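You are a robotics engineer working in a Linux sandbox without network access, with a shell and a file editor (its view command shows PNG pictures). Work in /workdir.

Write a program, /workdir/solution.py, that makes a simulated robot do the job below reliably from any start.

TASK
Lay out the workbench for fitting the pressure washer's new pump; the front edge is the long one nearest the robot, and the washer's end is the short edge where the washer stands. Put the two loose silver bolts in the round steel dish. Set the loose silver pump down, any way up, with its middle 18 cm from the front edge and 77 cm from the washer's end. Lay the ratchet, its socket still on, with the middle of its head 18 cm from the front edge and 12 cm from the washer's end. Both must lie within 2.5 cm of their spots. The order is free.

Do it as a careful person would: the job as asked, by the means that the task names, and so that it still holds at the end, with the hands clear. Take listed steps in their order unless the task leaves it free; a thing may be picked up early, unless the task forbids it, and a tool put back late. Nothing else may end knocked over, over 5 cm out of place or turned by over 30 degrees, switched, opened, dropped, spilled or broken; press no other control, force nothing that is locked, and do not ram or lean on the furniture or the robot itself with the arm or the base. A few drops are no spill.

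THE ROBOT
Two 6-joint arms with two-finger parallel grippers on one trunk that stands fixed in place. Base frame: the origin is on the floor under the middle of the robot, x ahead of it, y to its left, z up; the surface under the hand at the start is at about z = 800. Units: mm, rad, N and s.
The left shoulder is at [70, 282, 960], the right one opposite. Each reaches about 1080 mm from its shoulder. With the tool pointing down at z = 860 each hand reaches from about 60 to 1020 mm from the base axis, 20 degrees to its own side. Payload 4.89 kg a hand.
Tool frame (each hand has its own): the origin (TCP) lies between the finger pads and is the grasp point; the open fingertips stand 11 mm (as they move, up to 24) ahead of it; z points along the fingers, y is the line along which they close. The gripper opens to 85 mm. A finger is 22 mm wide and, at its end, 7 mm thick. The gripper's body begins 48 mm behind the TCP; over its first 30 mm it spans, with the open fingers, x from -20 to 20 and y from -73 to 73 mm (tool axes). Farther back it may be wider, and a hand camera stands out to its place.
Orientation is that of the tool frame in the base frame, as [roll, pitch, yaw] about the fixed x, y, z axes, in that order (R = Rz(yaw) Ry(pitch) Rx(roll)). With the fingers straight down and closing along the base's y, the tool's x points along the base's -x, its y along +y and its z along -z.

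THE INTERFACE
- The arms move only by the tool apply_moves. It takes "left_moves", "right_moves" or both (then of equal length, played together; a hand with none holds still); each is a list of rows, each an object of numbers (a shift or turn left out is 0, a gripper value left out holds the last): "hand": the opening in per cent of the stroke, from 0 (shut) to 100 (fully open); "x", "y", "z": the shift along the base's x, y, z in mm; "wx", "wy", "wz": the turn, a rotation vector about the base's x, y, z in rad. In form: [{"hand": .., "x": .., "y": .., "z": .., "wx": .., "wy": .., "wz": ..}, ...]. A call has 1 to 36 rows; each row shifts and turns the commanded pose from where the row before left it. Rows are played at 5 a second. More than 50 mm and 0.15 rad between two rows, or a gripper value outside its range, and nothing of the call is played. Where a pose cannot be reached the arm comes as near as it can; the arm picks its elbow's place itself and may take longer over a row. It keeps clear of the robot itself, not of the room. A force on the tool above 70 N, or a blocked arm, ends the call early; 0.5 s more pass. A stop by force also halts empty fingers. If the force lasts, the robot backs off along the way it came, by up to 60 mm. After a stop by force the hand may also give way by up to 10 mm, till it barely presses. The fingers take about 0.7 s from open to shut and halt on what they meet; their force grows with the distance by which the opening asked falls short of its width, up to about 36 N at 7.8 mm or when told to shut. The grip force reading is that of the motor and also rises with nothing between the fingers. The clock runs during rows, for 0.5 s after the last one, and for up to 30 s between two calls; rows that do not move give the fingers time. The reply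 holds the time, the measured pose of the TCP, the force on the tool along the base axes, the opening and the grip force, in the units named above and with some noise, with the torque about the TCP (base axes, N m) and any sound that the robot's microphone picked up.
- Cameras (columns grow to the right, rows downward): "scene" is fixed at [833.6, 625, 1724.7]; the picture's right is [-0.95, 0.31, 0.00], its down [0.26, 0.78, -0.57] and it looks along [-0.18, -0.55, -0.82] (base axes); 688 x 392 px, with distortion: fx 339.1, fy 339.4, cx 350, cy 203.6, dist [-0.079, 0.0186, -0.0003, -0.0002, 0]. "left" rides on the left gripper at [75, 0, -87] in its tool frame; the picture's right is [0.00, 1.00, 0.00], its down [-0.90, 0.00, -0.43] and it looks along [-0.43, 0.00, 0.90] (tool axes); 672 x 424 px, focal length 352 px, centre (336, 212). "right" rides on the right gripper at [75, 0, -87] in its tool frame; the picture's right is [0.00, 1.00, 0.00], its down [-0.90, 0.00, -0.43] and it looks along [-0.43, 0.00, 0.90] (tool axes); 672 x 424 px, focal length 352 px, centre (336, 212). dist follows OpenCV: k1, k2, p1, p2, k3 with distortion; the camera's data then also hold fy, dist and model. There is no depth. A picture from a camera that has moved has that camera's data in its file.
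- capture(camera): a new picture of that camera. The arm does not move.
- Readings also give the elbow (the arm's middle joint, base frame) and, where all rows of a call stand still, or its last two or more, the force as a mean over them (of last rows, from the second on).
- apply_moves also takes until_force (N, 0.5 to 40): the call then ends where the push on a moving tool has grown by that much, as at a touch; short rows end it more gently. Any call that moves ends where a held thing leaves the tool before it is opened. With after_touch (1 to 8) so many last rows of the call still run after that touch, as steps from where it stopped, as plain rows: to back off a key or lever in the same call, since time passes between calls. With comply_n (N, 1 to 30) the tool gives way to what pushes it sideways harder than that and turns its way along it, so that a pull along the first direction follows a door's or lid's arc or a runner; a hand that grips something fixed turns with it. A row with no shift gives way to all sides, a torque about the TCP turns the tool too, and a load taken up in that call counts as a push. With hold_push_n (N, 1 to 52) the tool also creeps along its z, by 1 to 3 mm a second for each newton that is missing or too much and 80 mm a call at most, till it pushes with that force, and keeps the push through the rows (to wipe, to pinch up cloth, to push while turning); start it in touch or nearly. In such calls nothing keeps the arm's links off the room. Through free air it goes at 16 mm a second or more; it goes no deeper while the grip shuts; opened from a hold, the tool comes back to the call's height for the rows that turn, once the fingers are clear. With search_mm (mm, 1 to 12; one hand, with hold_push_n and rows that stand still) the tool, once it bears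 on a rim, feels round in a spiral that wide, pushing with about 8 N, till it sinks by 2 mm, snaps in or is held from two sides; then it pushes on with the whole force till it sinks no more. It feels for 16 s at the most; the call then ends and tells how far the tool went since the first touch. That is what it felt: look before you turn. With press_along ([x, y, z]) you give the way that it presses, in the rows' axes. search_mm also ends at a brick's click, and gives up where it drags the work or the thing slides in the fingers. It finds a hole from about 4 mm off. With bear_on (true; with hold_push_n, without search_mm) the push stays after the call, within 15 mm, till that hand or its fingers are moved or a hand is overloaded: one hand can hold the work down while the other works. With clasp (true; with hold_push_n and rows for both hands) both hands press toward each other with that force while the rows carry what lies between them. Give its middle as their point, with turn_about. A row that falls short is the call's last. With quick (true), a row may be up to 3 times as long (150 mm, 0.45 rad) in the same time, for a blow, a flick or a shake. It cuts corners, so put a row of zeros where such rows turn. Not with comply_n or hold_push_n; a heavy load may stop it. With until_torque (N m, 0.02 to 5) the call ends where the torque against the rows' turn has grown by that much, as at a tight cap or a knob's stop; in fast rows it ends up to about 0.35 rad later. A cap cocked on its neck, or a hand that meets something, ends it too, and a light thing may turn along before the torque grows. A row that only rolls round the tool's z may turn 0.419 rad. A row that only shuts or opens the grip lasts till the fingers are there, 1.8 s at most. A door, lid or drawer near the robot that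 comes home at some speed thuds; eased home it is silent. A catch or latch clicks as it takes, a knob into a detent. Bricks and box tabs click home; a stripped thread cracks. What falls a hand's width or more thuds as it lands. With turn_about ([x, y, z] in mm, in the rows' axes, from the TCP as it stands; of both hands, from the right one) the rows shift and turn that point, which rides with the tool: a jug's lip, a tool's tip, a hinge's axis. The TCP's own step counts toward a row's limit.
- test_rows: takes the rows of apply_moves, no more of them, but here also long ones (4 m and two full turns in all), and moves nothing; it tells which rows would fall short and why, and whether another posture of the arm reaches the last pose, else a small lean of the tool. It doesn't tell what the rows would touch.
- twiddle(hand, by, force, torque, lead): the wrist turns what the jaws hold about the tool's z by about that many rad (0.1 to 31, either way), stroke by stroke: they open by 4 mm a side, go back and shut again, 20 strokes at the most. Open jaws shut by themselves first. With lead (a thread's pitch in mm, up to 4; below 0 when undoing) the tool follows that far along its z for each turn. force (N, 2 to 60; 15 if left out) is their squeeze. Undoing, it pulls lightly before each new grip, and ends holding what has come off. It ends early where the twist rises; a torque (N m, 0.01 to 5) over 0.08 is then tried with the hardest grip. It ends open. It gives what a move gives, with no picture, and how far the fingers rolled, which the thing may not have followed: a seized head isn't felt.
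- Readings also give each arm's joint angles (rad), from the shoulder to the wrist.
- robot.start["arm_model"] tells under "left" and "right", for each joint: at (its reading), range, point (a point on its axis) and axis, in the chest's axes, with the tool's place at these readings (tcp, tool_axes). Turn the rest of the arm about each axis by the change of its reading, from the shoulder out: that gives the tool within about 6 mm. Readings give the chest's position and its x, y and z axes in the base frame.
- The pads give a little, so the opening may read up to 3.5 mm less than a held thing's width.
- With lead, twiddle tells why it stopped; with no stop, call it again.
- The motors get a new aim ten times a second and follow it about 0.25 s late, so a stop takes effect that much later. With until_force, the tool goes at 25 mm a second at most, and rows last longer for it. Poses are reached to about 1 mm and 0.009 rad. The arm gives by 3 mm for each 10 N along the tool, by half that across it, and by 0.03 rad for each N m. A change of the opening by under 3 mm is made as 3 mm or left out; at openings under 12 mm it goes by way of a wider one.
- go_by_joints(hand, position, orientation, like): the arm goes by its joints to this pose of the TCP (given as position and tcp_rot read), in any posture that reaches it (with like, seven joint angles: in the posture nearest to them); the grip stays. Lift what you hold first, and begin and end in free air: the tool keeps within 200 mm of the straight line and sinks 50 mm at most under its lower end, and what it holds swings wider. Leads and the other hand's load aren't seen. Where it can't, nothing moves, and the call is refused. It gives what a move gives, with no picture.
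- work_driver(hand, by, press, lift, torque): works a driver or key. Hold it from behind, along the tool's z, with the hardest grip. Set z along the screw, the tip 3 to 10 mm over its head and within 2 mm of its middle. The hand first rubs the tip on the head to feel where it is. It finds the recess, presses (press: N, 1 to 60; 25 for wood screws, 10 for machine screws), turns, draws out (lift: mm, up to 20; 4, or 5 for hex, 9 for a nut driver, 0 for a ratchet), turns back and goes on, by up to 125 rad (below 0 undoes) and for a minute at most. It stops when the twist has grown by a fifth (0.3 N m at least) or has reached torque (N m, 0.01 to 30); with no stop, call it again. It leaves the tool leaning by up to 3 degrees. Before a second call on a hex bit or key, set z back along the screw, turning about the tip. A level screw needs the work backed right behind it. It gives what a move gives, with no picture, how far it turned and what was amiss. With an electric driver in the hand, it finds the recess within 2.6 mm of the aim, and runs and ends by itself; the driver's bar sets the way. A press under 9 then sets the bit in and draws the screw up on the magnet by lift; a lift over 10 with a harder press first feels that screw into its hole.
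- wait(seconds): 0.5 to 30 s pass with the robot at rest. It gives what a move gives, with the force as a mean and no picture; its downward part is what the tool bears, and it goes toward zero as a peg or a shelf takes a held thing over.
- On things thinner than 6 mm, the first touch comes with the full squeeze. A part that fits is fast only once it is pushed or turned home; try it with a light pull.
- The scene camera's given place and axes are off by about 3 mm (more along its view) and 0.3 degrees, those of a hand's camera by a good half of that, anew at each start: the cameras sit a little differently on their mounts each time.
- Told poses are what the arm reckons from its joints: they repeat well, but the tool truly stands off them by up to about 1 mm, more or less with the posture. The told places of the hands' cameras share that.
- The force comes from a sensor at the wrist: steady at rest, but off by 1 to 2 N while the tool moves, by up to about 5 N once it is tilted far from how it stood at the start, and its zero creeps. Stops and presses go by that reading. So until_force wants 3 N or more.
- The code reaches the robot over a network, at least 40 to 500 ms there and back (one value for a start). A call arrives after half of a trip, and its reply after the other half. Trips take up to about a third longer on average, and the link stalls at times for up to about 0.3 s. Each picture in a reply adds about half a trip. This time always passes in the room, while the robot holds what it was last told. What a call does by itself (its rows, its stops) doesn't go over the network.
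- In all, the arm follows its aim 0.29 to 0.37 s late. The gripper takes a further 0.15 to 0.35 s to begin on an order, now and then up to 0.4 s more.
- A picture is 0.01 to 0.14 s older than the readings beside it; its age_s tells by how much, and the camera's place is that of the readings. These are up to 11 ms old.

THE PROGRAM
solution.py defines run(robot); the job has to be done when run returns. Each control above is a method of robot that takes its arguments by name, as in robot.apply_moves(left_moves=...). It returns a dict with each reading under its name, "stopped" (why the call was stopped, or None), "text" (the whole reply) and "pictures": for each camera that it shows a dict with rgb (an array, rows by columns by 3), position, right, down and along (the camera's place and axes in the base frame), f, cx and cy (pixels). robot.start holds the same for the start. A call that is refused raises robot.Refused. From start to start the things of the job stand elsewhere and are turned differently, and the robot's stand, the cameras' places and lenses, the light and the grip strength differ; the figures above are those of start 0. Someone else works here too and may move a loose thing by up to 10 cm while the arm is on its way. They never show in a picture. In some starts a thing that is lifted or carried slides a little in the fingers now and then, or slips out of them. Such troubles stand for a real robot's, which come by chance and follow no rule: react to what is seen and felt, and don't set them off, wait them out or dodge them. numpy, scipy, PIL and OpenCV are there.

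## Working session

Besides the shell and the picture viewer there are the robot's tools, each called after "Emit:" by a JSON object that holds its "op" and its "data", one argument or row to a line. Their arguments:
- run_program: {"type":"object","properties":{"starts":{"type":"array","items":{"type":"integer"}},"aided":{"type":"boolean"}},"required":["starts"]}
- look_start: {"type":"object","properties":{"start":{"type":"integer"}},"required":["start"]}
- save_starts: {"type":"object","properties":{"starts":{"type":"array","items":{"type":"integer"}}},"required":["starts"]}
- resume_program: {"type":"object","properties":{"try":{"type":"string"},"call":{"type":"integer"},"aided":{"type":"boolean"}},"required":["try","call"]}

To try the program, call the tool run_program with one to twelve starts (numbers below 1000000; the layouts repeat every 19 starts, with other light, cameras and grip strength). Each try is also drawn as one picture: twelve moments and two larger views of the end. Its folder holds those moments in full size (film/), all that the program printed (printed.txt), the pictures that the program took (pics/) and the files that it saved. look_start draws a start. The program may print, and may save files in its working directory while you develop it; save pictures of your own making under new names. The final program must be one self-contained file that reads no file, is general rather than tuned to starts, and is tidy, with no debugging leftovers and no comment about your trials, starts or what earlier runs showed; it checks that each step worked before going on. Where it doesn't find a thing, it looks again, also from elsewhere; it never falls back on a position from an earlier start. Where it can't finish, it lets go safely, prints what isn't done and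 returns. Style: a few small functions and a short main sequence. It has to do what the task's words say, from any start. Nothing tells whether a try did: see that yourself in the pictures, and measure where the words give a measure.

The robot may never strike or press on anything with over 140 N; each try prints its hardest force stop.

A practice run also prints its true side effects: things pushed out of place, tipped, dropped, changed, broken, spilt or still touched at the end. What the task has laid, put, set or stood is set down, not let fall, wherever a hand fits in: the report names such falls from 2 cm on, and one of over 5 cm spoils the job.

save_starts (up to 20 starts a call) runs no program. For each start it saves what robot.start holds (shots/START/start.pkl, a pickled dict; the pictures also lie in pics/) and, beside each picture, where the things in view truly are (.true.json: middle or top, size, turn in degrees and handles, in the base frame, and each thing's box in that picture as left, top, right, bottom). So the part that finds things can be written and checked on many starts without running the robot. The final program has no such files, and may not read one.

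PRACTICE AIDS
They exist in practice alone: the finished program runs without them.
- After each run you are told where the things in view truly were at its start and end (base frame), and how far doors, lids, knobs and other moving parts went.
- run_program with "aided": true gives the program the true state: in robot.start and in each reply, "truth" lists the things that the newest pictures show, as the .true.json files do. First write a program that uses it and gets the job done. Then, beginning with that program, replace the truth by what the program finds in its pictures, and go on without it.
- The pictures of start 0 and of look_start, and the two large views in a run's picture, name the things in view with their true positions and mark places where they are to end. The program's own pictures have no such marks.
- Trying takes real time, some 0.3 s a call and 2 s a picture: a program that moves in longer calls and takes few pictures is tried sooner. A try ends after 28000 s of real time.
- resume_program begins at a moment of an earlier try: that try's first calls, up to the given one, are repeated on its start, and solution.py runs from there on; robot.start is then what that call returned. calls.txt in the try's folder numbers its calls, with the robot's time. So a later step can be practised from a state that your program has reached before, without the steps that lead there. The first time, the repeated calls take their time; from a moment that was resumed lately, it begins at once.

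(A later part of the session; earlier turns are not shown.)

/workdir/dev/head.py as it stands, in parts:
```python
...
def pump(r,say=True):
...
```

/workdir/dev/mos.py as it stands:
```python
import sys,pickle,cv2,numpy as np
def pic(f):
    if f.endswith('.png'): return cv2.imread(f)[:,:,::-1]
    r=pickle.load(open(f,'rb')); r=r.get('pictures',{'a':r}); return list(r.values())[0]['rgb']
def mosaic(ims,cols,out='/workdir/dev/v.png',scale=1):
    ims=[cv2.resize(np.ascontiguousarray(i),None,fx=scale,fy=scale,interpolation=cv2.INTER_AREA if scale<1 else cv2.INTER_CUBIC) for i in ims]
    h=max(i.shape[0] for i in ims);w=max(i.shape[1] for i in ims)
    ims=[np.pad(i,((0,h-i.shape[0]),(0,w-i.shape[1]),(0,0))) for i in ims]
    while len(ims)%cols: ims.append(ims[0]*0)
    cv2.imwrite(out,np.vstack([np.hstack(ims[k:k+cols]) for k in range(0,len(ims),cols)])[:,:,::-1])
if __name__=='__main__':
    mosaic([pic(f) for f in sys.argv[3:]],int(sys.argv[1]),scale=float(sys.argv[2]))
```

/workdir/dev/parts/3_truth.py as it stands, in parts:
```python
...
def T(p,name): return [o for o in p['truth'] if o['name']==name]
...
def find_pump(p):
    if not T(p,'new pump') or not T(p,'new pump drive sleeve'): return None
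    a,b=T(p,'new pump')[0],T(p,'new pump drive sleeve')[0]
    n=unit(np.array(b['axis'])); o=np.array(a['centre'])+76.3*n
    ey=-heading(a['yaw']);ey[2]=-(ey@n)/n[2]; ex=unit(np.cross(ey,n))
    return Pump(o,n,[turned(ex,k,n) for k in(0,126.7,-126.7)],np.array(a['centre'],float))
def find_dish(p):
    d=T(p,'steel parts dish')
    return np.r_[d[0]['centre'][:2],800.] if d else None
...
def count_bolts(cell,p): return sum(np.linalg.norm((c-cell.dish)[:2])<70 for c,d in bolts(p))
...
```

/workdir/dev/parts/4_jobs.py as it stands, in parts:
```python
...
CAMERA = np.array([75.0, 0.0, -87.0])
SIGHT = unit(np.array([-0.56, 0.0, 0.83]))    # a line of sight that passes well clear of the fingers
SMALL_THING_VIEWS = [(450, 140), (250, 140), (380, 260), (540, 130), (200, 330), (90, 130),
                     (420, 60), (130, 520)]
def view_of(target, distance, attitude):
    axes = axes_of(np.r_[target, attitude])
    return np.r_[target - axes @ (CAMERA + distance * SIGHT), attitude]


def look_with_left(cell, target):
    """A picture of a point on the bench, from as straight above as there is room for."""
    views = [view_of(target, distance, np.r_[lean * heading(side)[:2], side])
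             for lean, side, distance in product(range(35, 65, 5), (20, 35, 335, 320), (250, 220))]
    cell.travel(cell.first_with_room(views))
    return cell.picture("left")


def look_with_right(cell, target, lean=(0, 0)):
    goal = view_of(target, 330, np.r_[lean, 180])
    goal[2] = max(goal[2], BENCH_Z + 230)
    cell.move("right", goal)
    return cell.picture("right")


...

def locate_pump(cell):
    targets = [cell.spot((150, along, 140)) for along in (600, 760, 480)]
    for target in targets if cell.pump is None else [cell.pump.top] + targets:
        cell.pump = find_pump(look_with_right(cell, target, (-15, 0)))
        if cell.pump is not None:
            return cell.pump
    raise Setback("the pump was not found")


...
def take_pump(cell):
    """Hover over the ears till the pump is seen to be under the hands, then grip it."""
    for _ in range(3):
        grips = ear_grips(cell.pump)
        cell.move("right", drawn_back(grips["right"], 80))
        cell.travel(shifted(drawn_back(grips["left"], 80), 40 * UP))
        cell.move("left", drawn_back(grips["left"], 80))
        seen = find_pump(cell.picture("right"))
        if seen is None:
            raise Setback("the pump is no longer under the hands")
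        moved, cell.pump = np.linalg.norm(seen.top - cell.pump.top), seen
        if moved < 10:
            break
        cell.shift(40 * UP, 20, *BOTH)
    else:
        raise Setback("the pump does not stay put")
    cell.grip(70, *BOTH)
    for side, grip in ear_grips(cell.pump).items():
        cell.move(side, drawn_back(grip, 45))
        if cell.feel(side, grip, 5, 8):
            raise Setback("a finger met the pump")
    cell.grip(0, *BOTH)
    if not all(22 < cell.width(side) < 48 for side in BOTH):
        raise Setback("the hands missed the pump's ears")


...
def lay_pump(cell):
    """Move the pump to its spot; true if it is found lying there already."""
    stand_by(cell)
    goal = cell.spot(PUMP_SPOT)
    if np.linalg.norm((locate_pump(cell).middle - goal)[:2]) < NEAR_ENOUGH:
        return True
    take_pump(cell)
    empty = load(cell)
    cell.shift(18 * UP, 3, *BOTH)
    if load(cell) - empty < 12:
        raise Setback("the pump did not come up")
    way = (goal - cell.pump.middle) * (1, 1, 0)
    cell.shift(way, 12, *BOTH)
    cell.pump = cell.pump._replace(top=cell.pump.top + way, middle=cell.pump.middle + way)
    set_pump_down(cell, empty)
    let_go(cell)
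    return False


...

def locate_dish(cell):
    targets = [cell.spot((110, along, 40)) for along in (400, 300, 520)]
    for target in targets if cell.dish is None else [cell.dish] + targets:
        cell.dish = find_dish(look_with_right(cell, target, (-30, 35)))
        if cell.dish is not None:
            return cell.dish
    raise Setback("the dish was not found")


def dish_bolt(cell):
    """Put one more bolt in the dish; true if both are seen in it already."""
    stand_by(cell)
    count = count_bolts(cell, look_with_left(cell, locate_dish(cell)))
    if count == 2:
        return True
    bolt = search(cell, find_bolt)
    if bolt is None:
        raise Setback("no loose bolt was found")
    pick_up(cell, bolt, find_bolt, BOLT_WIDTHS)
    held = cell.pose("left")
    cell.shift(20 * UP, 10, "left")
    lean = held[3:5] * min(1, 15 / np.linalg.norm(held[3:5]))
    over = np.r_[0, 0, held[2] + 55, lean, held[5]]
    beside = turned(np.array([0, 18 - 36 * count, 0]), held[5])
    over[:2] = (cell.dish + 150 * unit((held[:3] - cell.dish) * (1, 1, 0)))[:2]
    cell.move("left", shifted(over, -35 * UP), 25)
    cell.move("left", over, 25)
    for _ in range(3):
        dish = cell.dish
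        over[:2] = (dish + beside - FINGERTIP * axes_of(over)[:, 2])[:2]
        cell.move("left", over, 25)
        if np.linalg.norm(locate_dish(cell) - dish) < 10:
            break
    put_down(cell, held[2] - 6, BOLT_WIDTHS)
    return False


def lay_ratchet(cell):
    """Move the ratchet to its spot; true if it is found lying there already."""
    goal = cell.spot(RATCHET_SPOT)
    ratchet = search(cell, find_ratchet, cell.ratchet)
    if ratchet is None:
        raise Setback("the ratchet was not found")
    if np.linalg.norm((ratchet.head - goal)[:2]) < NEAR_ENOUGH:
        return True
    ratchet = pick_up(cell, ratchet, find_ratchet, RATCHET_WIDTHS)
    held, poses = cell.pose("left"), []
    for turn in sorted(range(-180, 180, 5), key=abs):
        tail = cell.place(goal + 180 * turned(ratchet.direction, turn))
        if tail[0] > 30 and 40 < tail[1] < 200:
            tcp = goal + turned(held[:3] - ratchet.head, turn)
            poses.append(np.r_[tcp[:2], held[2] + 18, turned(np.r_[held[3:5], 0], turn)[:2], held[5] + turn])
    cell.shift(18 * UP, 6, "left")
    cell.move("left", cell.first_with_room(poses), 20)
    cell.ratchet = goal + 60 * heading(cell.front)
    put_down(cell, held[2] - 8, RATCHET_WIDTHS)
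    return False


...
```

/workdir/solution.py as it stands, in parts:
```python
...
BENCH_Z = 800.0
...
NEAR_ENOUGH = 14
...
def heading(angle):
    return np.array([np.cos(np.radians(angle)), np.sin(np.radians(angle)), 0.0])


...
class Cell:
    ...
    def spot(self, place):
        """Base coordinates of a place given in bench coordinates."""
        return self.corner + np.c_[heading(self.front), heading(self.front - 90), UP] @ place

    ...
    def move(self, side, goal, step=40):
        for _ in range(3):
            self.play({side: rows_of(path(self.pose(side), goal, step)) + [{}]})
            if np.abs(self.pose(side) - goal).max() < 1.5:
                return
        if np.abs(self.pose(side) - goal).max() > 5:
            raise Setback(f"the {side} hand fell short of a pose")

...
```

```bash
cd /workdir
ls runs/008_start4; cut -c1-215 runs/008_start4/log.txt | sed -n '8,140p'
```

```text
calls.txt
film
film.png
log.txt
pics
printed.txt
solution.py
v00_l_survey_bench.pkl
v01_r_survey_bench.pkl
v02_r_locate_pump.pkl
v03_r_take_pump.pkl
v04_r_locate_pump.pkl
v05_r_take_pump.pkl
v06_r_locate_pump.pkl
v07_r_locate_dish.pkl
v08_l_dish_bolt.pkl
v09_l_search.pkl
v10_l_pick_up.pkl
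v11_r_locate_dish.pkl
v12_r_locate_dish.pkl
v13_l_dish_bolt.pkl
v14_l_search.pkl
v15_l_pick_up.pkl
v16_r_locate_dish.pkl
v17_r_locate_dish.pkl
v18_l_dish_bolt.pkl
v19_l_search.pkl
v20_l_pick_up.pkl
v21_l_search.pkl
  19.4 grip   take_pump     l [ 545.3 -127.6 1008.5    3.7  -18.6  131.2] F[ 0.  -0.7  0.1] T[0.11 0.   0.05] w70.4 | r [ 699.5 -193.3 1006.9  -15.9   -9.6  182.5] F[-0.3  0.4  0.6] T[-0.06 -0.05  0.06] w70.0 
  20.8 move   take_pump     l [ 548.  -139.2  974.8    4.2  -18.1  131.5] F[0.2 0.1 0. ] T[-0.02  0.03  0.04] w70.4 
  23.3 feel   take_pump     l [ 551.2 -152.3  932.1    3.6  -18.   131.2] F[-0.2 -0.4  0.3] T[ 0.06 -0.02  0.06] w70.4 
  24.6 move   take_pump     r [ 689.5 -199.4  975.2  -15.8   -9.7  183. ] F[-0.4  0.8  0.2] T[-0.11 -0.04  0.08] w70.4 
  27.4 feel   take_pump     r [ 677.5 -206.1  932.8  -15.9   -9.8  182.5] F[0.2 0.8 0.2] T[-0.12  0.03  0.06] w70.0 
  29.5 grip   take_pump     l [ 550.7 -152.6  932.3    3.6  -18.   131.2] F[-1.5 -0.8  0.5] T[ 0.11 -0.07 -0.03] w35.2 | r [ 677.8 -206.   932.7  -15.8   -9.9  182.6] F[1.5 1.  0.5] T[-0.13 -0.02  0.22] w35.2 
  32.6 shift  lay_pump      l [ 551.  -152.3  944.9    3.9  -17.1  131. ] F[ -3.1   1.8 -13.5] T[ 0.47 -0.26 -0.04] w35.2 | r [ 679.3 -206.7  946.9  -15.7   -9.3  182.9] F[  2.9  -2.4 -11. ] T[ 0.38 -0.22  0.21] w34
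  37.3 shift  lay_pump      l [ 604.6 -279.9  948.4    3.8  -17.2  131. ] F[ -4.3   1.6 -13.1] T[ 0.42 -0.26  0.  ] w35.2 | r [ 732.9 -334.7  950.   -15.5   -9.2  182.7] F[  3.7  -0.9 -10.9] T[ 0.3  -0.21  0.09] w34
  38.8 shift  set_pump_down l [ 604.2 -280.1  946.3    3.7  -17.1  131.1] F[ -3.7   1.5 -14.3] T[ 0.48 -0.25  0.06] w35.2 | r [ 732.6 -334.9  947.4  -15.7   -9.1  182.8] F[ 3.2 -1.5 -9.1] T[ 0.43 -0.08  0.08] w34.8 
  40.3 shift  set_pump_down l [ 604.5 -280.2  944.7    3.6  -17.4  131.1] F[ -3.2   0.7 -12.6] T[ 0.35 -0.17  0.03] w35.2 | r [ 732.7 -335.1  945.9  -15.7   -9.3  182.7] F[ 3.1 -0.7 -9.6] T[ 0.31 -0.06  0.05] w34.8 
  41.9 shift  set_pump_down l [ 605.1 -280.5  943.8    3.3  -17.6  131.1] F[ -3.5   2.5 -10. ] T[0.32 0.04 0.04] w35.2 | r [ 733.4 -335.3  944.5  -15.8   -9.5  182.8] F[ 5.2 -0.9 -6.6] T[0.13 0.01 0.12] w34.8 
  43.4 shift  set_pump_down l [ 605.5 -280.3  943.3    3.4  -18.   131.4] F[-2.8  2.9 -6.8] T[0.04 0.26 0.05] w35.2 | r [ 733.7 -334.8  943.5  -15.8   -9.6  182.9] F[ 5.  -1.1 -5.1] T[ 0.13 -0.05  0.2 ] w34.8 
  44.9 shift  set_pump_down l [ 605.1 -279.9  942.1    3.3  -18.2  131.3] F[-2.3  2.1 -5.7] T[-0.12  0.29  0.04] w34.8 | r [ 733.8 -334.8  941.3  -15.8   -9.9  182.9] F[ 6.4 -1.1 -3.1] T[0.   0.02 0.25] w34.8 
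  46.4 shift  set_pump_down l [ 605.1 -279.9  940.7    3.2  -18.5  131.3] F[-2.   1.8 -3.5] T[-0.2   0.46 -0.01] w34.8 | r [ 733.7 -335.   938.8  -15.7  -10.   182.9] F[ 5.5 -0.9 -4.4] T[-0.1  -0.03  0.26] w34.8 
  47.9 shift  set_pump_down l [ 605.4 -279.6  940.3    3.3  -18.5  131.3] F[-2.   4.5 -0.6] T[-0.18  0.41 -0.03] w34.8 | r [ 734.1 -334.6  938.3  -15.7  -10.1  182.9] F[ 5.5 -0.7 -0.5] T[-0.1   0.02  0.26] w34.8 
  49.8 grip   let_go        l [ 605.5 -280.   933.8    3.8  -18.   131.2] F[0.9 0.6 0. ] T[0.01 0.   0.05] w70.8 | r [ 731.7 -333.7  933.5  -15.8   -9.9  182.5] F[-0.3  0.1  0.4] T[-0.02 -0.03  0.04] w70.4 
  51.4 shift  let_go        l [ 605.6 -279.8  936.8    3.8  -17.9  131.2] F[ 0.8  0.3 -1. ] T[0.05 0.08 0.04] w70.4 | r [ 731.8 -333.6  936.3  -15.8   -9.9  182.5] F[0.1 0.5 0.2] T[-0.09  0.02  0.05] w70.4 
  53.5 move   let_go        l [ 600.6 -256.7 1007.8    3.8  -18.   131.2] F[ 0.2 -0.6 -0.3] T[0.07 0.04 0.03] w70.4 
  55.6 move   let_go        r [ 752.2 -320.8 1007.9  -15.8   -9.9  182.5] F[-0.1 -0.1 -0.4] T[-0.02  0.02  0.02] w70.4 
  57.3 grip   let_go        l [ 600.5 -256.8 1007.8    3.8  -17.9  131.2] F[ 0.3 -0.6 -0.6] T[0.05 0.05 0.03] w85.2 | r [ 752.1 -320.8 1007.9  -15.8   -9.9  182.5] F[-0.2  0.2 -0.1] T[-0.05  0.    0.02] w85.2 
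  62.2 move   travel        l [ 659.5  269.4 1060.5    0.    -0.2  120.1] F[-0.1  0.  -0.5] T[ 0.   -0.01  0.  ] w85.2 
  64.7 move   look_with_rightr [ 597.5 -338.1 1152.5  -15.2   -0.1  180. ] F[ 0.4  0.5 -0.2] T[-0.1   0.07  0.03] w85.2 
  67.8 move   take_pump     r [ 780.3 -296.4  990.4  -23.   -13.7  182.6] F[-0.5  0.4  0. ] T[-0.08 -0.04  0.09] w85.2 
  72.5 move   travel        l [ 627.5 -230.3 1044.2   -3.3  -22.1  131.9] F[ 0.3  0.  -0.6] T[-0.04  0.07  0.03] w85.2 
  73.8 move   take_pump     l [ 628.7 -230.2 1005.7   -2.6  -22.1  132.3] F[ 0.6 -0.2 -0.5] T[-0.01  0.09  0.  ] w85.2 
  75.9 grip   take_pump     l [ 628.6 -230.2 1005.7   -2.6  -22.1  132.3] F[ 0.5 -0.2 -0.3] T[0.   0.08 0.01] w70.4 | r [ 780.3 -296.6  990.6  -23.   -13.7  182.6] F[-0.3  0.7  0.1] T[-0.12 -0.02  0.09] w70.4 
  77.2 move   take_pump     l [ 626.5 -243.3  972.    -3.   -22.7  132.4] F[ 0.4 -0.3 -0.7] T[-0.01  0.07  0.02] w70.4 
  79.7 feel   take_pump     l [ 623.8 -260.7  932.1   -3.4  -22.1  132. ] F[ 0.7  0.  -0.4] T[-0.03  0.12  0.  ] w70.4 
  81.0 move   take_pump     r [ 767.3 -305.9  959.8  -23.   -13.7  182.6] F[0.  1.  0.3] T[-0.15  0.    0.11] w70.4 
  83.8 feel   take_pump     r [ 749.6 -316.1  920.   -22.9  -13.8  181.9] F[0.2 0.8 0.3] T[-0.12  0.02  0.08] w70.4 
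  86.3 grip   take_pump     l [ 624.  -260.5  932.2   -3.4  -22.1  132. ] F[ 0.4  0.3 -0.5] T[-0.16  0.19 -0.04] w35.2 | r [ 749.8 -316.1  920.2  -22.8  -13.9  182.1] F[ 0.5 -1.2  0.8] T[ 0.1  -0.07  0.07] w35.2 
  89.4 shift  lay_pump      l [ 622.9 -261.1  943.3   -2.9  -21.1  131.6] F[ -3.    0.4 -14.4] T[ 0.47 -0.31 -0.11] w35.6 | r [ 750.2 -317.   934.5  -22.6  -13.   182.1] F[  3.6  -0.1 -10.7] T[ 0.36 -0.07  0.06] w35
  91.1 shift  lay_pump      l [ 612.4 -275.   947.2   -3.   -20.9  131.7] F[ -2.9   0.2 -14.8] T[ 0.46 -0.29 -0.07] w35.6 | r [ 739.8 -330.9  938.   -22.6  -12.8  182.1] F[  3.4   0.  -10.9] T[ 0.39 -0.03  0.02] w35
  92.7 shift  set_pump_down l [ 612.3 -275.4  944.9   -2.9  -21.   131.7] F[ -3.6   0.6 -14.3] T[ 0.43 -0.28 -0.09] w35.6 | r [ 739.6 -331.2  935.8  -22.6  -13.   182.1] F[  3.8  -0.3 -10.6] T[ 0.42 -0.15  0.07] w35
  94.2 shift  set_pump_down l [ 612.2 -275.7  942.3   -3.   -20.9  131.7] F[ -3.1   0.8 -14.1] T[ 0.44 -0.25 -0.1 ] w35.6 | r [ 739.5 -331.3  933.   -22.6  -12.8  182.1] F[  3.4  -0.6 -10.7] T[ 0.42 -0.19  0.08] w35
  95.7 shift  set_pump_down l [ 612.2 -275.4  941.8   -3.   -21.2  131.9] F[ -1.1   1.2 -13.7] T[ 0.49 -0.19 -0.02] w35.6 | r [ 739.7 -330.8  932.6  -22.7  -13.1  182.3] F[ 2.7  0.1 -5.1] T[ 0.38 -0.07  0.11] w35.2 
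  97.2 shift  set_pump_down l [ 612.5 -275.3  941.8   -2.9  -21.4  132. ] F[ -2.7   3.  -10.5] T[ 0.38 -0.11  0.03] w35.6 | r [ 740.3 -330.6  932.4  -22.8  -13.2  182.1] F[ 3.5  0.5 -1.9] T[0.32 0.05 0.06] w35.2 
  98.7 shift  set_pump_down l [ 612.8 -274.6  941.3   -2.9  -21.8  132. ] F[-2.5  3.8 -7.8] T[0.17 0.11 0.01] w35.6 | r [ 740.4 -330.2  932.1  -22.8  -13.4  182. ] F[2.2 1.1 2.6] T[ 0.24 -0.04  0.03] w35.2 
 100.2 shift  set_pump_down l [ 613.1 -274.2  941.    -3.   -22.1  132.1] F[-2.5  5.9 -4.2] T[0.1 0.2 0.1] w35.6 | r [ 740.7 -329.9  931.7  -22.8  -13.7  182.1] F[3.  1.7 9.2] T[0.05 0.15 0.09] w35.2 
 103.1 grip   let_go        l [ 612.9 -274.9  942.5   -2.9  -21.8  132.1] F[ 0.6 -0.4 -0.6] T[-0.01  0.1   0.  ] w71.2 | r [ 741.  -330.9  932.2  -22.7  -13.2  182. ] F[-0.4  0.8  0.3] T[-0.11 -0.05  0.09] w70.4 
 104.7 shift  let_go        l [ 612.7 -275.3  938.2   -2.9  -22.2  132.1] F[ 0.3 -0.4 -0.8] T[-0.01  0.06  0.02] w71.2 | r [ 738.1 -330.9  926.4  -22.7  -13.6  181.9] F[-0.2  0.7  0.4] T[-0.09 -0.03  0.08] w70.4 
 106.8 move   let_go        l [ 617.  -247.7 1007.4   -2.9  -22.2  132.1] F[ 0.6 -0.3 -0.9] T[-0.03  0.1   0.  ] w71.2 
 108.9 move   let_go        r [ 766.9 -313.5  993.8  -22.7  -13.6  181.9] F[-0.2  0.6  0.1] T[-0.09 -0.02  0.07] w70.4 
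 110.6 grip   let_go        l [ 616.9 -247.7 1007.4   -2.9  -22.2  132.1] F[ 0.4 -0.2 -0.6] T[-0.03  0.08  0.01] w85.2 | r [ 766.9 -313.6  993.7  -22.7  -13.6  181.9] F[-0.6  0.4  0.4] T[-0.07 -0.07  0.07] w85.2 
 115.5 move   travel        l [ 659.7  269.9 1059.9   -0.3    0.1  119.8] F[-0.1  0.  -0.8] T[ 0.   -0.01  0.02] w85.2 
 118.2 move   look_with_rightr [ 607.  -332.4 1149.4  -15.1   -0.1  180.1] F[0.  0.5 0.2] T[-0.09  0.    0.03] w85.2 
 119.5 move   travel        l [ 659.6  269.7 1059.9    0.3    0.2  119.8] F[ 0.4  0.2 -0.7] T[-0.03  0.05  0.01] w85.2 
 122.4 move   look_with_rightr [ 571.6  -99.1 1029.7  -30.1   34.7  179.9] F[1.  1.6 0.6] T[-0.27  0.04  0.23] w85.2 
 128.5 move   travel        l [562.   12.3 935.8  32.9  12.   20.3] F[-1.   0.5  1.1] T[-0.06 -0.03 -0.07] w85.2 
 131.7 move   travel        l [ 660.6  270.3 1029.7   33.    12.1   20. ] F[-0.6  0.2  1. ] T[-0.03 -0.02 -0.04] w85.2 
 134.8 move   travel        l [905.7 274.3 906.1  32.6  12.2  20.1] F[-1.3  0.   0.8] T[-0.01 -0.09 -0.04] w85.2 
 140.6 move   travel        l [840.8 297.3 889.6   1.9  -4.7 109.7] F[ 0.8  0.2 -0.1] T[-0.02  0.13  0.01] w85.2 
 142.8 grip   pick_up       l [840.7 297.2 888.4   1.9  -4.7 109.9] F[ 0.3 -0.2 -0.3] T[0.01 0.06 0.02] w28.1 
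 145.7 feel   pick_up       l [843.1 292.2 835.2   1.9  -4.7 109.9] F[0.1 0.5 0. ] T[-0.09  0.03  0.03] w28.1 
 148.5 feel   pick_up       l [843.2 291.  824.2   1.8  -4.7 109.9] F[-0.1 -0.3  1. ] T[0.01 0.06 0.03] w28.1 stopped in row 11 (left hand): the force
 150.0 shift  pick_up       l [843.3 290.9 826.4   1.9  -4.7 109.9] F[ 0.2  0.  -0.2] T[-0.01  0.03  0.01] w28.1 
 151.9 grip   pick_up       l [843.4 290.9 826.4   1.4  -4.7 109.9] F[ 0.2 -0.1  0. ] T[-0.01  0.05  0.01] w7.6 
 153.9 shift  dish_bolt     l [843.4 291.1 845.7   1.4  -4.7 109.9] F[-0.1 -0.3 -0.4] T[0.04 0.   0.02] w7.6 
 157.6 move   dish_bolt     l [681.8 125.6 847.1   1.4  -4.7 109.9] F[ 0.6  0.6 -0.5] T[-0.09  0.09  0.02] w7.6 
 159.1 move   dish_bolt     l [681.3 124.6 881.1   1.4  -4.7 109.9] F[ 0.1 -0.2 -0.6] T[0.02 0.03 0.01] w7.6 
 162.0 move   dish_bolt     l [559.6  13.8 881.2   1.4  -4.7 109.9] F[ 0.3 -0.1 -0.5] T[0.01 0.06 0.01] w7.6 
 163.2 move   look_with_rightr [ 569.5 -100.2 1029.6  -30.1   35.1  180.1] F[0.5 1.9 0.5] T[-0.28  0.01  0.21] w85.2 
 167.7 feel   put_down      l [559.8  13.6 840.5   1.4  -4.7 109.9] F[-0.1  0.4  0.5] T[-0.09 -0.04  0.02] w7.6 stopped in row 19 (left hand): the force
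 169.4 grip   let_go        l [559.7  13.6 840.5   1.4  -4.7 109.9] F[-0.2  0.5  0.1] T[-0.08 -0.01  0.02] w21.6 
 170.9 shift  let_go        l [559.9  13.8 843.4   1.4  -4.7 109.9] F[-0.3  0.1 -0.4] T[-0.03 -0.04  0.01] w21.6 
 173.1 move   let_go        l [558.2  20.1 917.2   1.4  -4.7 109.9] F[-0.1 -0.2 -0.3] T[0.01 0.   0.  ] w21.6 
 175.2 grip   let_go        l [558.2  20.1 917.1   1.4  -4.7 109.9] F[-0.2 -0.1 -0.3] T[ 0.   -0.01  0.  ] w85.2 
 178.5 move   travel        l [ 659.4  270.  1060.4    0.5    0.1  120. ] F[ 0.1  0.1 -0.5] T[-0.02  0.02  0.  ] w85.2 
 179.6 move   look_with_rightr [ 569.5 -100.3 1029.6  -30.1   35.1  180.1] F[0.6 2.  0.5] T[-0.29  0.02  0.23] w85.2 
 185.7 move   travel        l [562.9  12.3 936.   32.8  12.5  20.3] F[-0.7  0.6  0.8] T[-0.07 -0.02 -0.07] w85.2 
 188.9 move   travel        l [ 659.6  270.1 1030.4   32.9   11.4   19.7] F[-0.9  0.   1.1] T[-0.02 -0.04 -0.03] w85.2 
 192.0 move   travel        l [906.1 274.8 904.8  32.8  12.1  19.9] F[-0.9  0.4  1.3] T[-0.06 -0.01 -0.06] w85.2 
 199.1 move   travel        l [910.4 329.3 886.4  12.8  -7.4 146.1] F[-0.2 -0.5  0.3] T[0.07 0.   0.03] w85.2 
 201.4 grip   pick_up       l [910.4 329.4 886.4  12.8  -7.4 146.1] F[-0.2 -0.5  0.5] T[ 0.08 -0.01  0.04] w28.1 
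 204.3 feel   pick_up       l [922.5 322.8 833.3  12.8  -7.4 146.1] F[-0.1 -0.4  0.7] T[0.08 0.02 0.04] w28.1 
 206.9 feel   pick_up       l [925.3 321.1 825.5  12.8  -7.5 146. ] F[-0.5 -0.5  1.2] T[0.02 0.   0.03] w28.1 stopped in row 10 (left hand): the force
 208.4 shift  pick_up       l [925.  321.  827.6  13.2  -7.5 145.6] F[-0.4 -0.2  0.2] T[ 0.04 -0.04  0.03] w28.1 
 210.3 grip   pick_up       l [925.  321.  827.7  13.2  -7.5 145.6] F[-0.4  0.   0.6] T[ 0.02 -0.04  0.04] w7.6 
 212.2 shift  dish_bolt     l [924.9 321.1 846.9  13.2  -7.5 145.6] F[ 0.1 -0.2 -0.1] T[0.03 0.01 0.02] w7.6 
 216.9 move   dish_bolt     l [690.3 116.8 848.1  12.8  -7.6 145.6] F[-0.4  0.   0.4] T[ 0.02 -0.01  0.02] w7.6 
 218.5 move   dish_bolt     l [690.  116.8 882.9  12.8  -7.6 145.6] F[ 0.4 -0.3 -0.2] T[0.03 0.07 0.02] w7.6 
 221.2 move   dish_bolt     l [582.2  35.7 883.2  12.9  -7.1 145.6] F[ 0.2 -0.2  0. ] T[0.04 0.05 0.02] w7.6 
 222.3 move   look_with_rightr [ 569.5 -100.3 1029.6  -30.1   35.1  180.1] F[0.8 2.2 0.5] T[-0.32  0.06  0.27] w85.2 
 226.8 feel   put_down      l [582.1  35.5 841.7  12.9  -7.1 145.6] F[-0.3 -0.4  1.7] T[ 0.04 -0.06  0.05] w7.6 stopped in row 19 (left hand): the force
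 228.5 grip   let_go        l [582.   35.5 841.7  12.9  -7.1 145.6] F[-0.5 -0.3  1.1] T[ 0.05 -0.03  0.05] w21.6 
 230.0 shift  let_go        l [581.9  35.4 844.8  12.9  -7.1 145.6] F[-0.7 -0.5 -0.1] T[ 0.05 -0.08  0.04] w21.6 
 232.1 move   let_go        l [565.4  44.5 917.4  13.3  -7.2 145.6] F[-0.4  0.1 -0.2] T[-0.03 -0.06  0.  ] w21.6 
 234.5 grip   let_go        l [565.4  44.5 917.3  13.3  -7.2 145.6] F[-0.2 -0.2 -0.4] T[ 0.01 -0.03  0.01] w85.2 
 237.6 move   travel        l [ 659.6  269.9 1059.6   -0.1    0.1  120.2] F[ 0.   0.  -0.5] T[0.   0.01 0.01] w85.2 
 238.7 move   look_with_rightr [ 569.5 -100.3 1029.5  -30.1   35.1  180.1] F[0.8 2.  0.5] T[-0.31  0.05  0.26] w85.2 
 244.7 move   travel        l [562.7  13.  936.2  32.7  11.9  19.8] F[-0.4  0.9  1.1] T[-0.11  0.03 -0.09] w85.2 
 248.0 move   travel        l [ 660.   270.4 1030.2   33.2   11.6   19.8] F[-0.6 -0.1  1.2] T[ 0.    0.01 -0.02] w85.2 
 251.1 move   travel        l [905.5 274.3 905.4  32.6  12.   20.5] F[-1.   0.4  1.2] T[-0.07 -0.03 -0.08] w85.2 
 254.8 move   travel        l [ 660.1  270.4 1029.6    8.6  -23.1   51.3] F[ 0.  -0.9 -0.2] T[0.1  0.01 0.05] w85.2 
 258.4 move   travel        l [976.3 290.3 889.2   8.6 -23.5  51.6] F[-0.4 -0.8  0.2] T[ 0.08 -0.05  0.08] w85.2 
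 261.0 grip   pick_up       l [976.3 290.4 889.4   8.7 -23.5  51.6] F[-0.5 -0.9  0.3] T[ 0.1  -0.05  0.09] w31.2 
 263.9 feel   pick_up       l [983.9 269.7 839.8   8.7 -23.5  51.6] F[ 0.2 -0.3  0.2] T[0.04 0.03 0.04] w31.2 
 266.8 feel   pick_up       l [985.4 264.9 830.8   8.4 -23.5  51.1] F[-0.5 -0.9  1.4] T[0.11 0.05 0.07] w31.2 stopped in row 11 (left hand): the force
 268.3 shift  pick_up       l [985.9 265.3 832.3   8.5 -23.6  51. ] F[-0.3 -0.4  0.3] T[ 0.06 -0.03  0.07] w31.2 
 270.2 grip   pick_up       l [985.8 265.3 832.1   8.4 -23.6  51. ] F[-0.6 -0.3  0.5] T[0.1  0.06 0.03] w12.4 
 272.3 shift  lay_ratchet   l [985.7 265.3 849.8   8.4 -23.5  51.1] F[ 0.4 -0.7 -3. ] T[0.1  0.04 0.02] w12.4 
 277.6 move   lay_ratchet   l [709.9 334.  850.7  -4.9 -24.3  21.5] F[ 0.9 -0.3 -3.5] T[ 0.02  0.12 -0.02] w12.4 
 280.3 feel   put_down      l [710.2 333.4 832.4  -4.8 -24.2  21.5] F[ 1.  -0.8 -3.1] T[ 0.08  0.11 -0.02] w12.4 stopped in row 10 (left hand): the force
 282.0 grip   let_go        l [710.3 333.3 832.4  -4.8 -24.2  21.5] F[ 1.  -0.7 -0.1] T[ 0.06  0.15 -0.03] w26.8 
 283.5 shift  let_go        l [709.7 333.4 835.2  -4.7 -24.2  21.4] F[ 0.9 -0.7 -0.4] T[ 0.02  0.14 -0.02] w26.8 
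 285.8 move   let_go        l [715.9 363.6 903.1  -4.3 -24.3  21.9] F[ 1.2 -0.6 -0.9] T[ 0.    0.18 -0.05] w26.8 
 288.1 grip   let_go        l [715.9 363.5 903.1  -4.3 -24.3  21.9] F[ 0.8 -0.6 -1. ] T[-0.01  0.11 -0.03] w85.2 
 291.4 move   travel        l [695.1 295.5 935.6  32.6  11.7  19.1] F[-0.5  0.6  1.1] T[-0.07  0.02 -0.07] w85.2 
```

View /workdir/runs/008_start4/film.png

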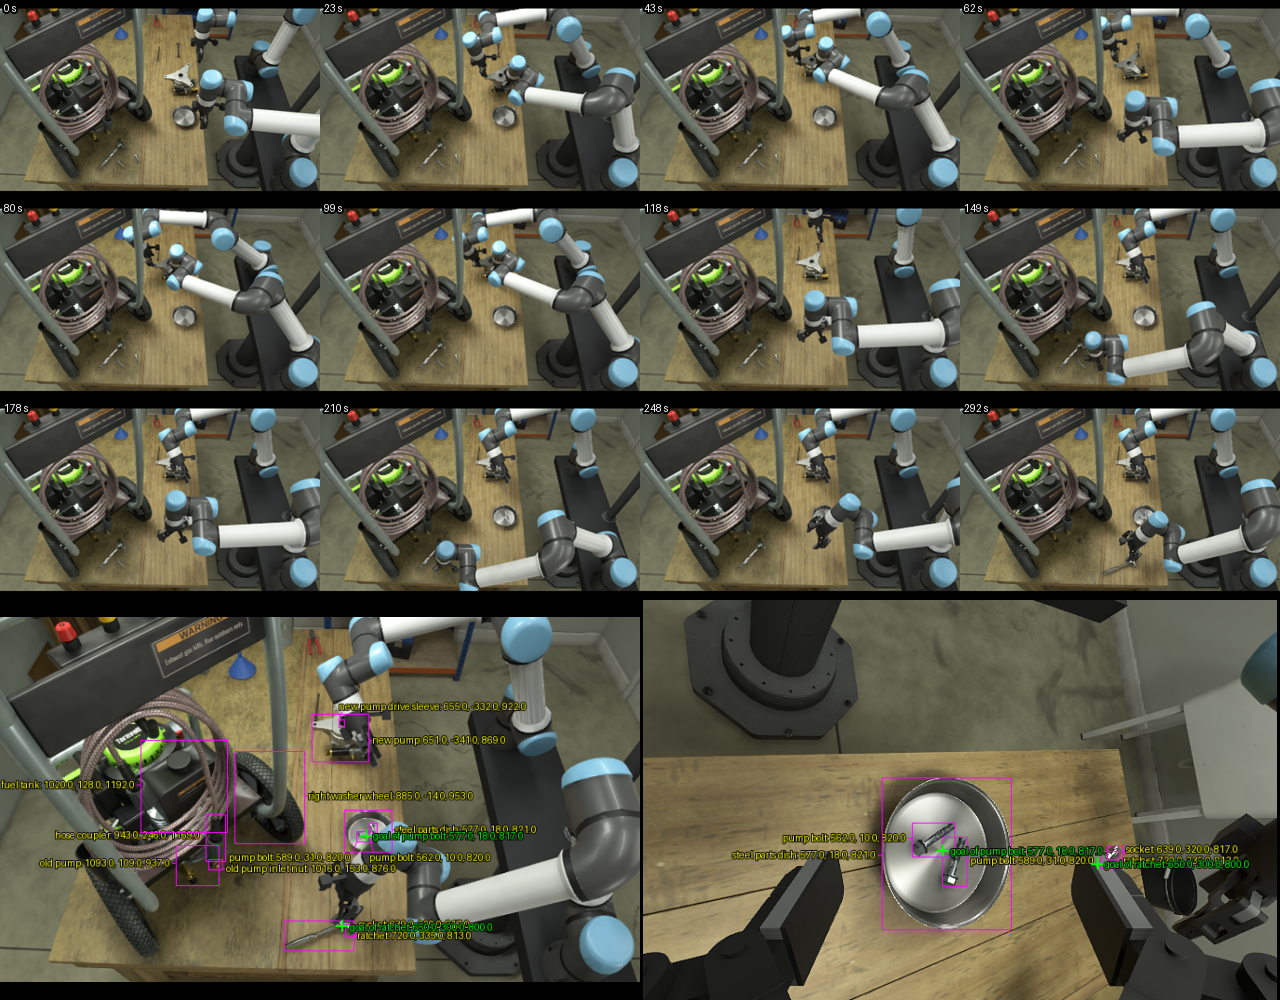

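```bash
cd /workdir; python3 dev/mos.py 3 0.8 runs/008_start4/v{00,01,02,03,05,07,09,10,11,15,18,19,20,21,16}_*.pkl
```

```text
(no output)
```

View /workdir/dev/v.png

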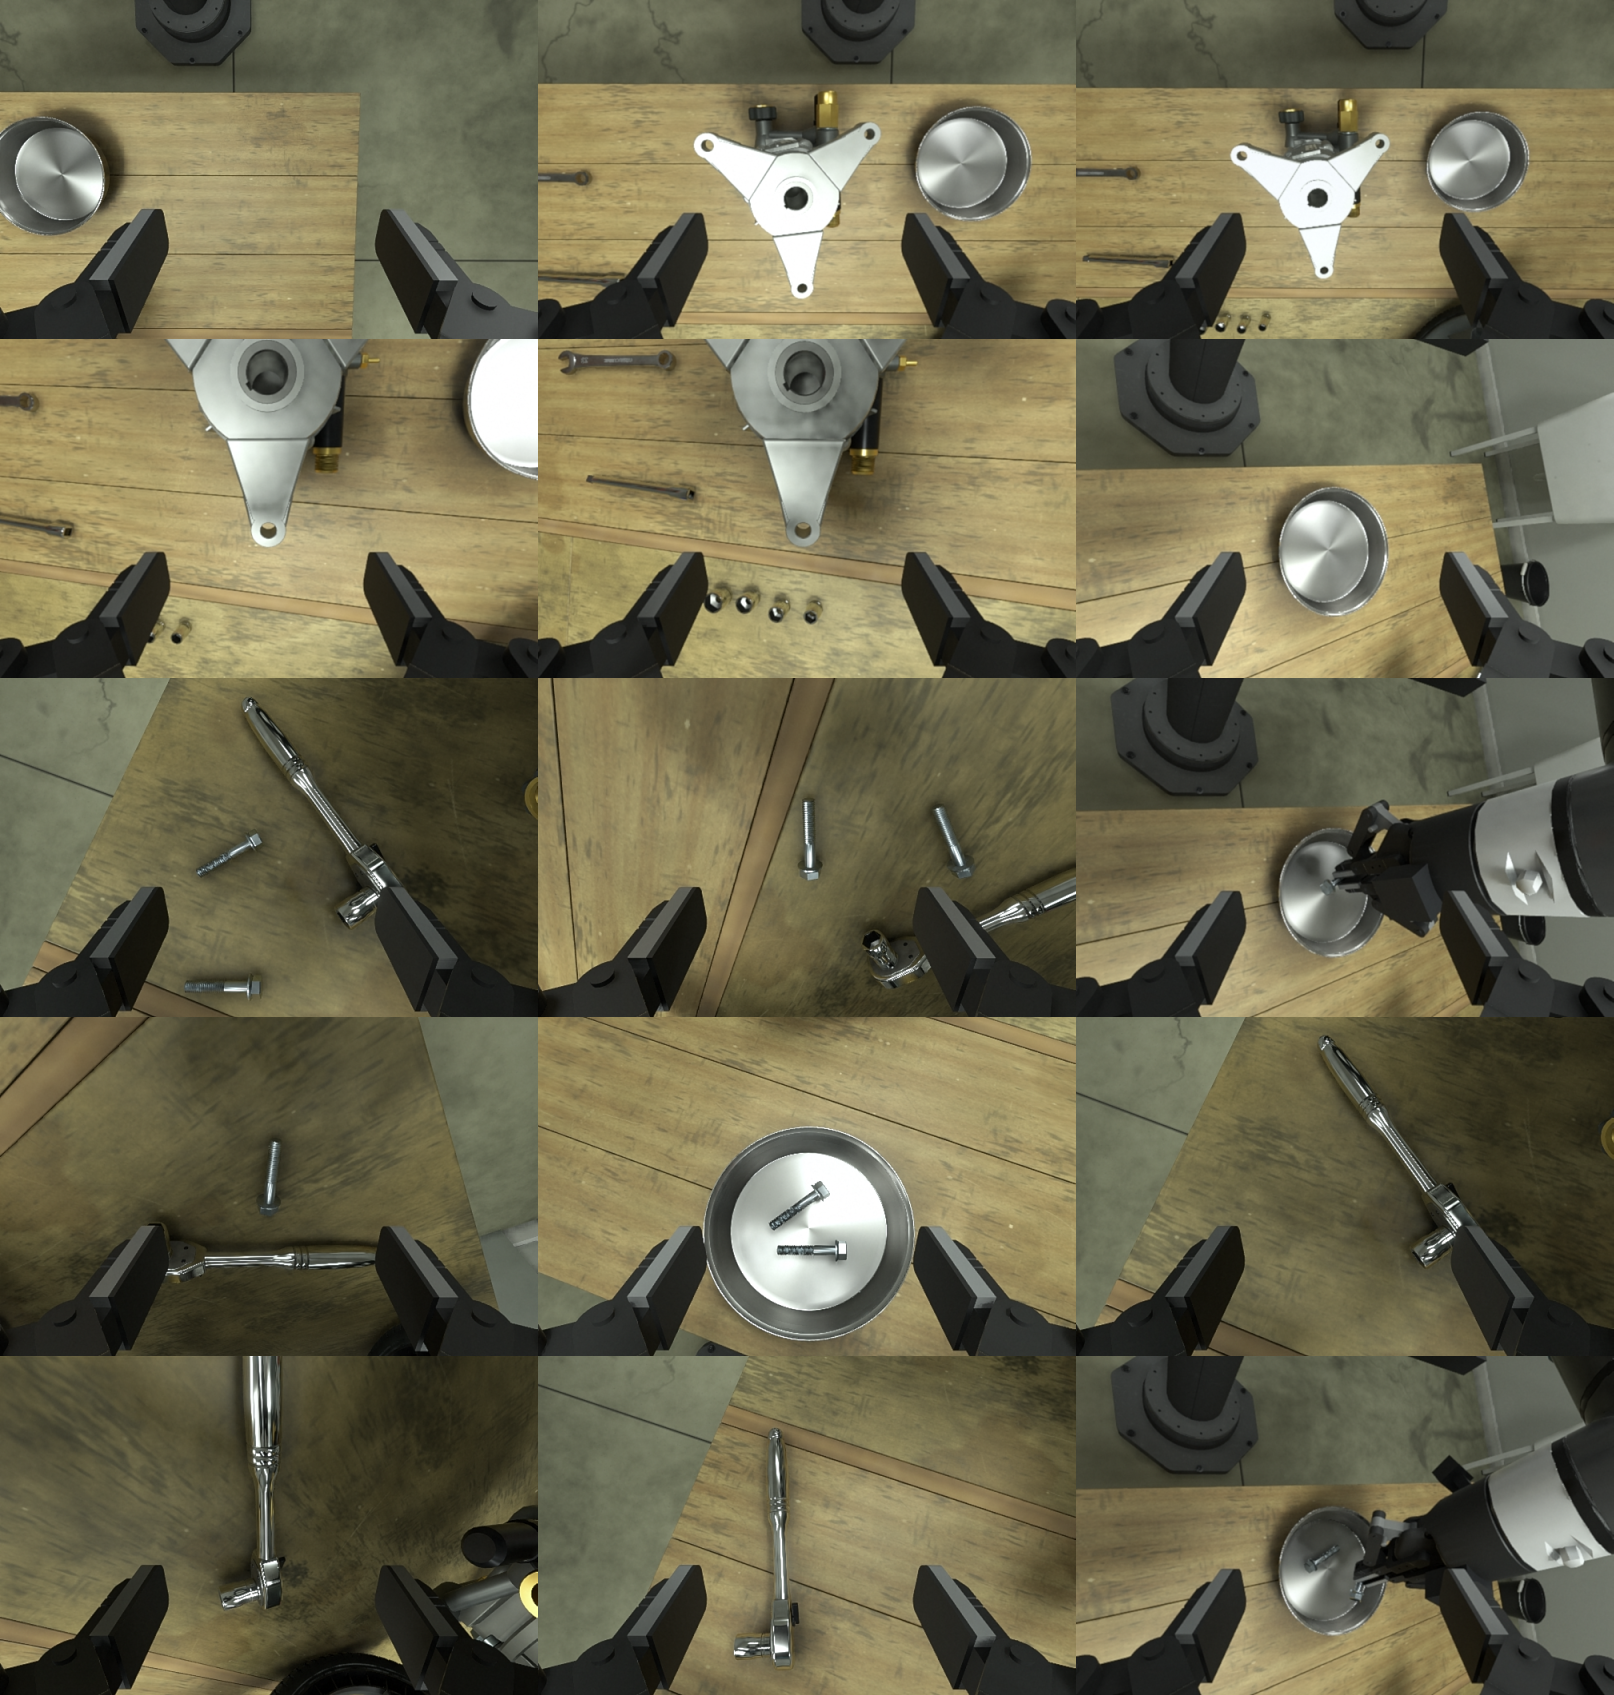

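```bash
cd /workdir; python3 - <<'E'
f='dev/parts/4_jobs.py'; s=open(f).read()
s=s.replace("[-0.56, 0.0, 0.83]","[-0.3, 0.0, 0.95]")
s=s.replace("product(range(35, 65, 5), (20, 35, 335, 320), (250, 220))","product(range(25, 65, 5), (25, 35), (270, 240))")
s=s.replace("[(450, 140), (250, 140)","[(470, 150), (250, 140)")
s=s.replace('''def look_with_right(cell, target, lean=(0, 0)):
    goal = view_of(target, 330, np.r_[lean, 180])
    goal[2] = max(goal[2], BENCH_Z + 230)
    cell.move("right", goal)
''','''def look_with_right(cell, target, distance, lean=(-17, 0)):
    cell.move("right", view_of(target, distance, np.r_[lean, 180]))
''')
s=s.replace("look_with_right(cell, target, (-15, 0))","look_with_right(cell, target, 290)")
s=s.replace('''def locate_dish(cell):
    targets = [cell.spot((110, along, 40)) for along in (400, 300, 520)]
    for target in targets if cell.dish is None else [cell.dish] + targets:
        cell.dish = find_dish(look_with_right(cell, target, (-30, 35)))
        if cell.dish is not None:
            return cell.dish
''','''def locate_dish(cell, distance, lean):
    targets = [cell.spot((110, along, 0)) for along in (400, 300, 520)]
    for target in targets if cell.dish is None else [cell.dish] + targets:
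        picture = look_with_right(cell, target, distance, lean)
        cell.dish = find_dish(picture)
        if cell.dish is not None:
            return picture
''')
s=s.replace('''    count = count_bolts(cell, look_with_left(cell, locate_dish(cell)))
''','''    count = count_bolts(cell, locate_dish(cell, 350, (-17, 10)))
    look_with_right(cell, cell.dish, 440, (-17, 35))
''')
s=s.replace('''        if np.linalg.norm(locate_dish(cell) - dish) < 10:
''','''        locate_dish(cell, 440, (-17, 35))
        if np.linalg.norm(cell.dish - dish) < 10:
''')
s=s.replace('''        seen = find_pump(cell.picture("right"))
''','''        seen = find_pump(cell.picture("left"))
''')
s=s.replace('''    if np.linalg.norm((locate_pump(cell).middle - goal)[:2]) < NEAR_ENOUGH:
''','''    locate_pump(cell)
    print('pump off',np.round(cell.pump.middle-goal)[:2],'tilt',round(np.degrees(np.arccos(cell.pump.axis[2]))))
    if np.linalg.norm((cell.pump.middle - goal)[:2]) < NEAR_ENOUGH:
''')
s=s.replace('''    if np.linalg.norm((ratchet.head - goal)[:2]) < NEAR_ENOUGH:
''','''    print('ratchet off',np.round(ratchet.head-goal)[:2])
    if np.linalg.norm((ratchet.head - goal)[:2]) < NEAR_ENOUGH:
''')
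s=s.replace("cell.ratchet = goal + 60 * heading(cell.front)","cell.ratchet = goal + 50 * heading(cell.front)")
open(f,'w').write(s)
f='dev/parts/3_truth.py'; s=open(f).read()
s=s.replace('''    if not T(p,'new pump') or not T(p,'new pump drive sleeve'): return None
    a,b=T(p,'new pump')[0],T(p,'new pump drive sleeve')[0]
''','''    if not T(p,'new pump'): return None
    SLEEVE.extend(T(p,'new pump drive sleeve'))
    a,b=T(p,'new pump')[0],SLEEVE[-1]
''').replace("BSIGN=1","BSIGN=1\nSLEEVE=[]")
open(f,'w').write(s)
E
cat dev/parts/{1_head,2_arms,3_truth,4_jobs,9_dev}.py > solution.py; python3 -c "import solution"
```

```text
(no output)
```

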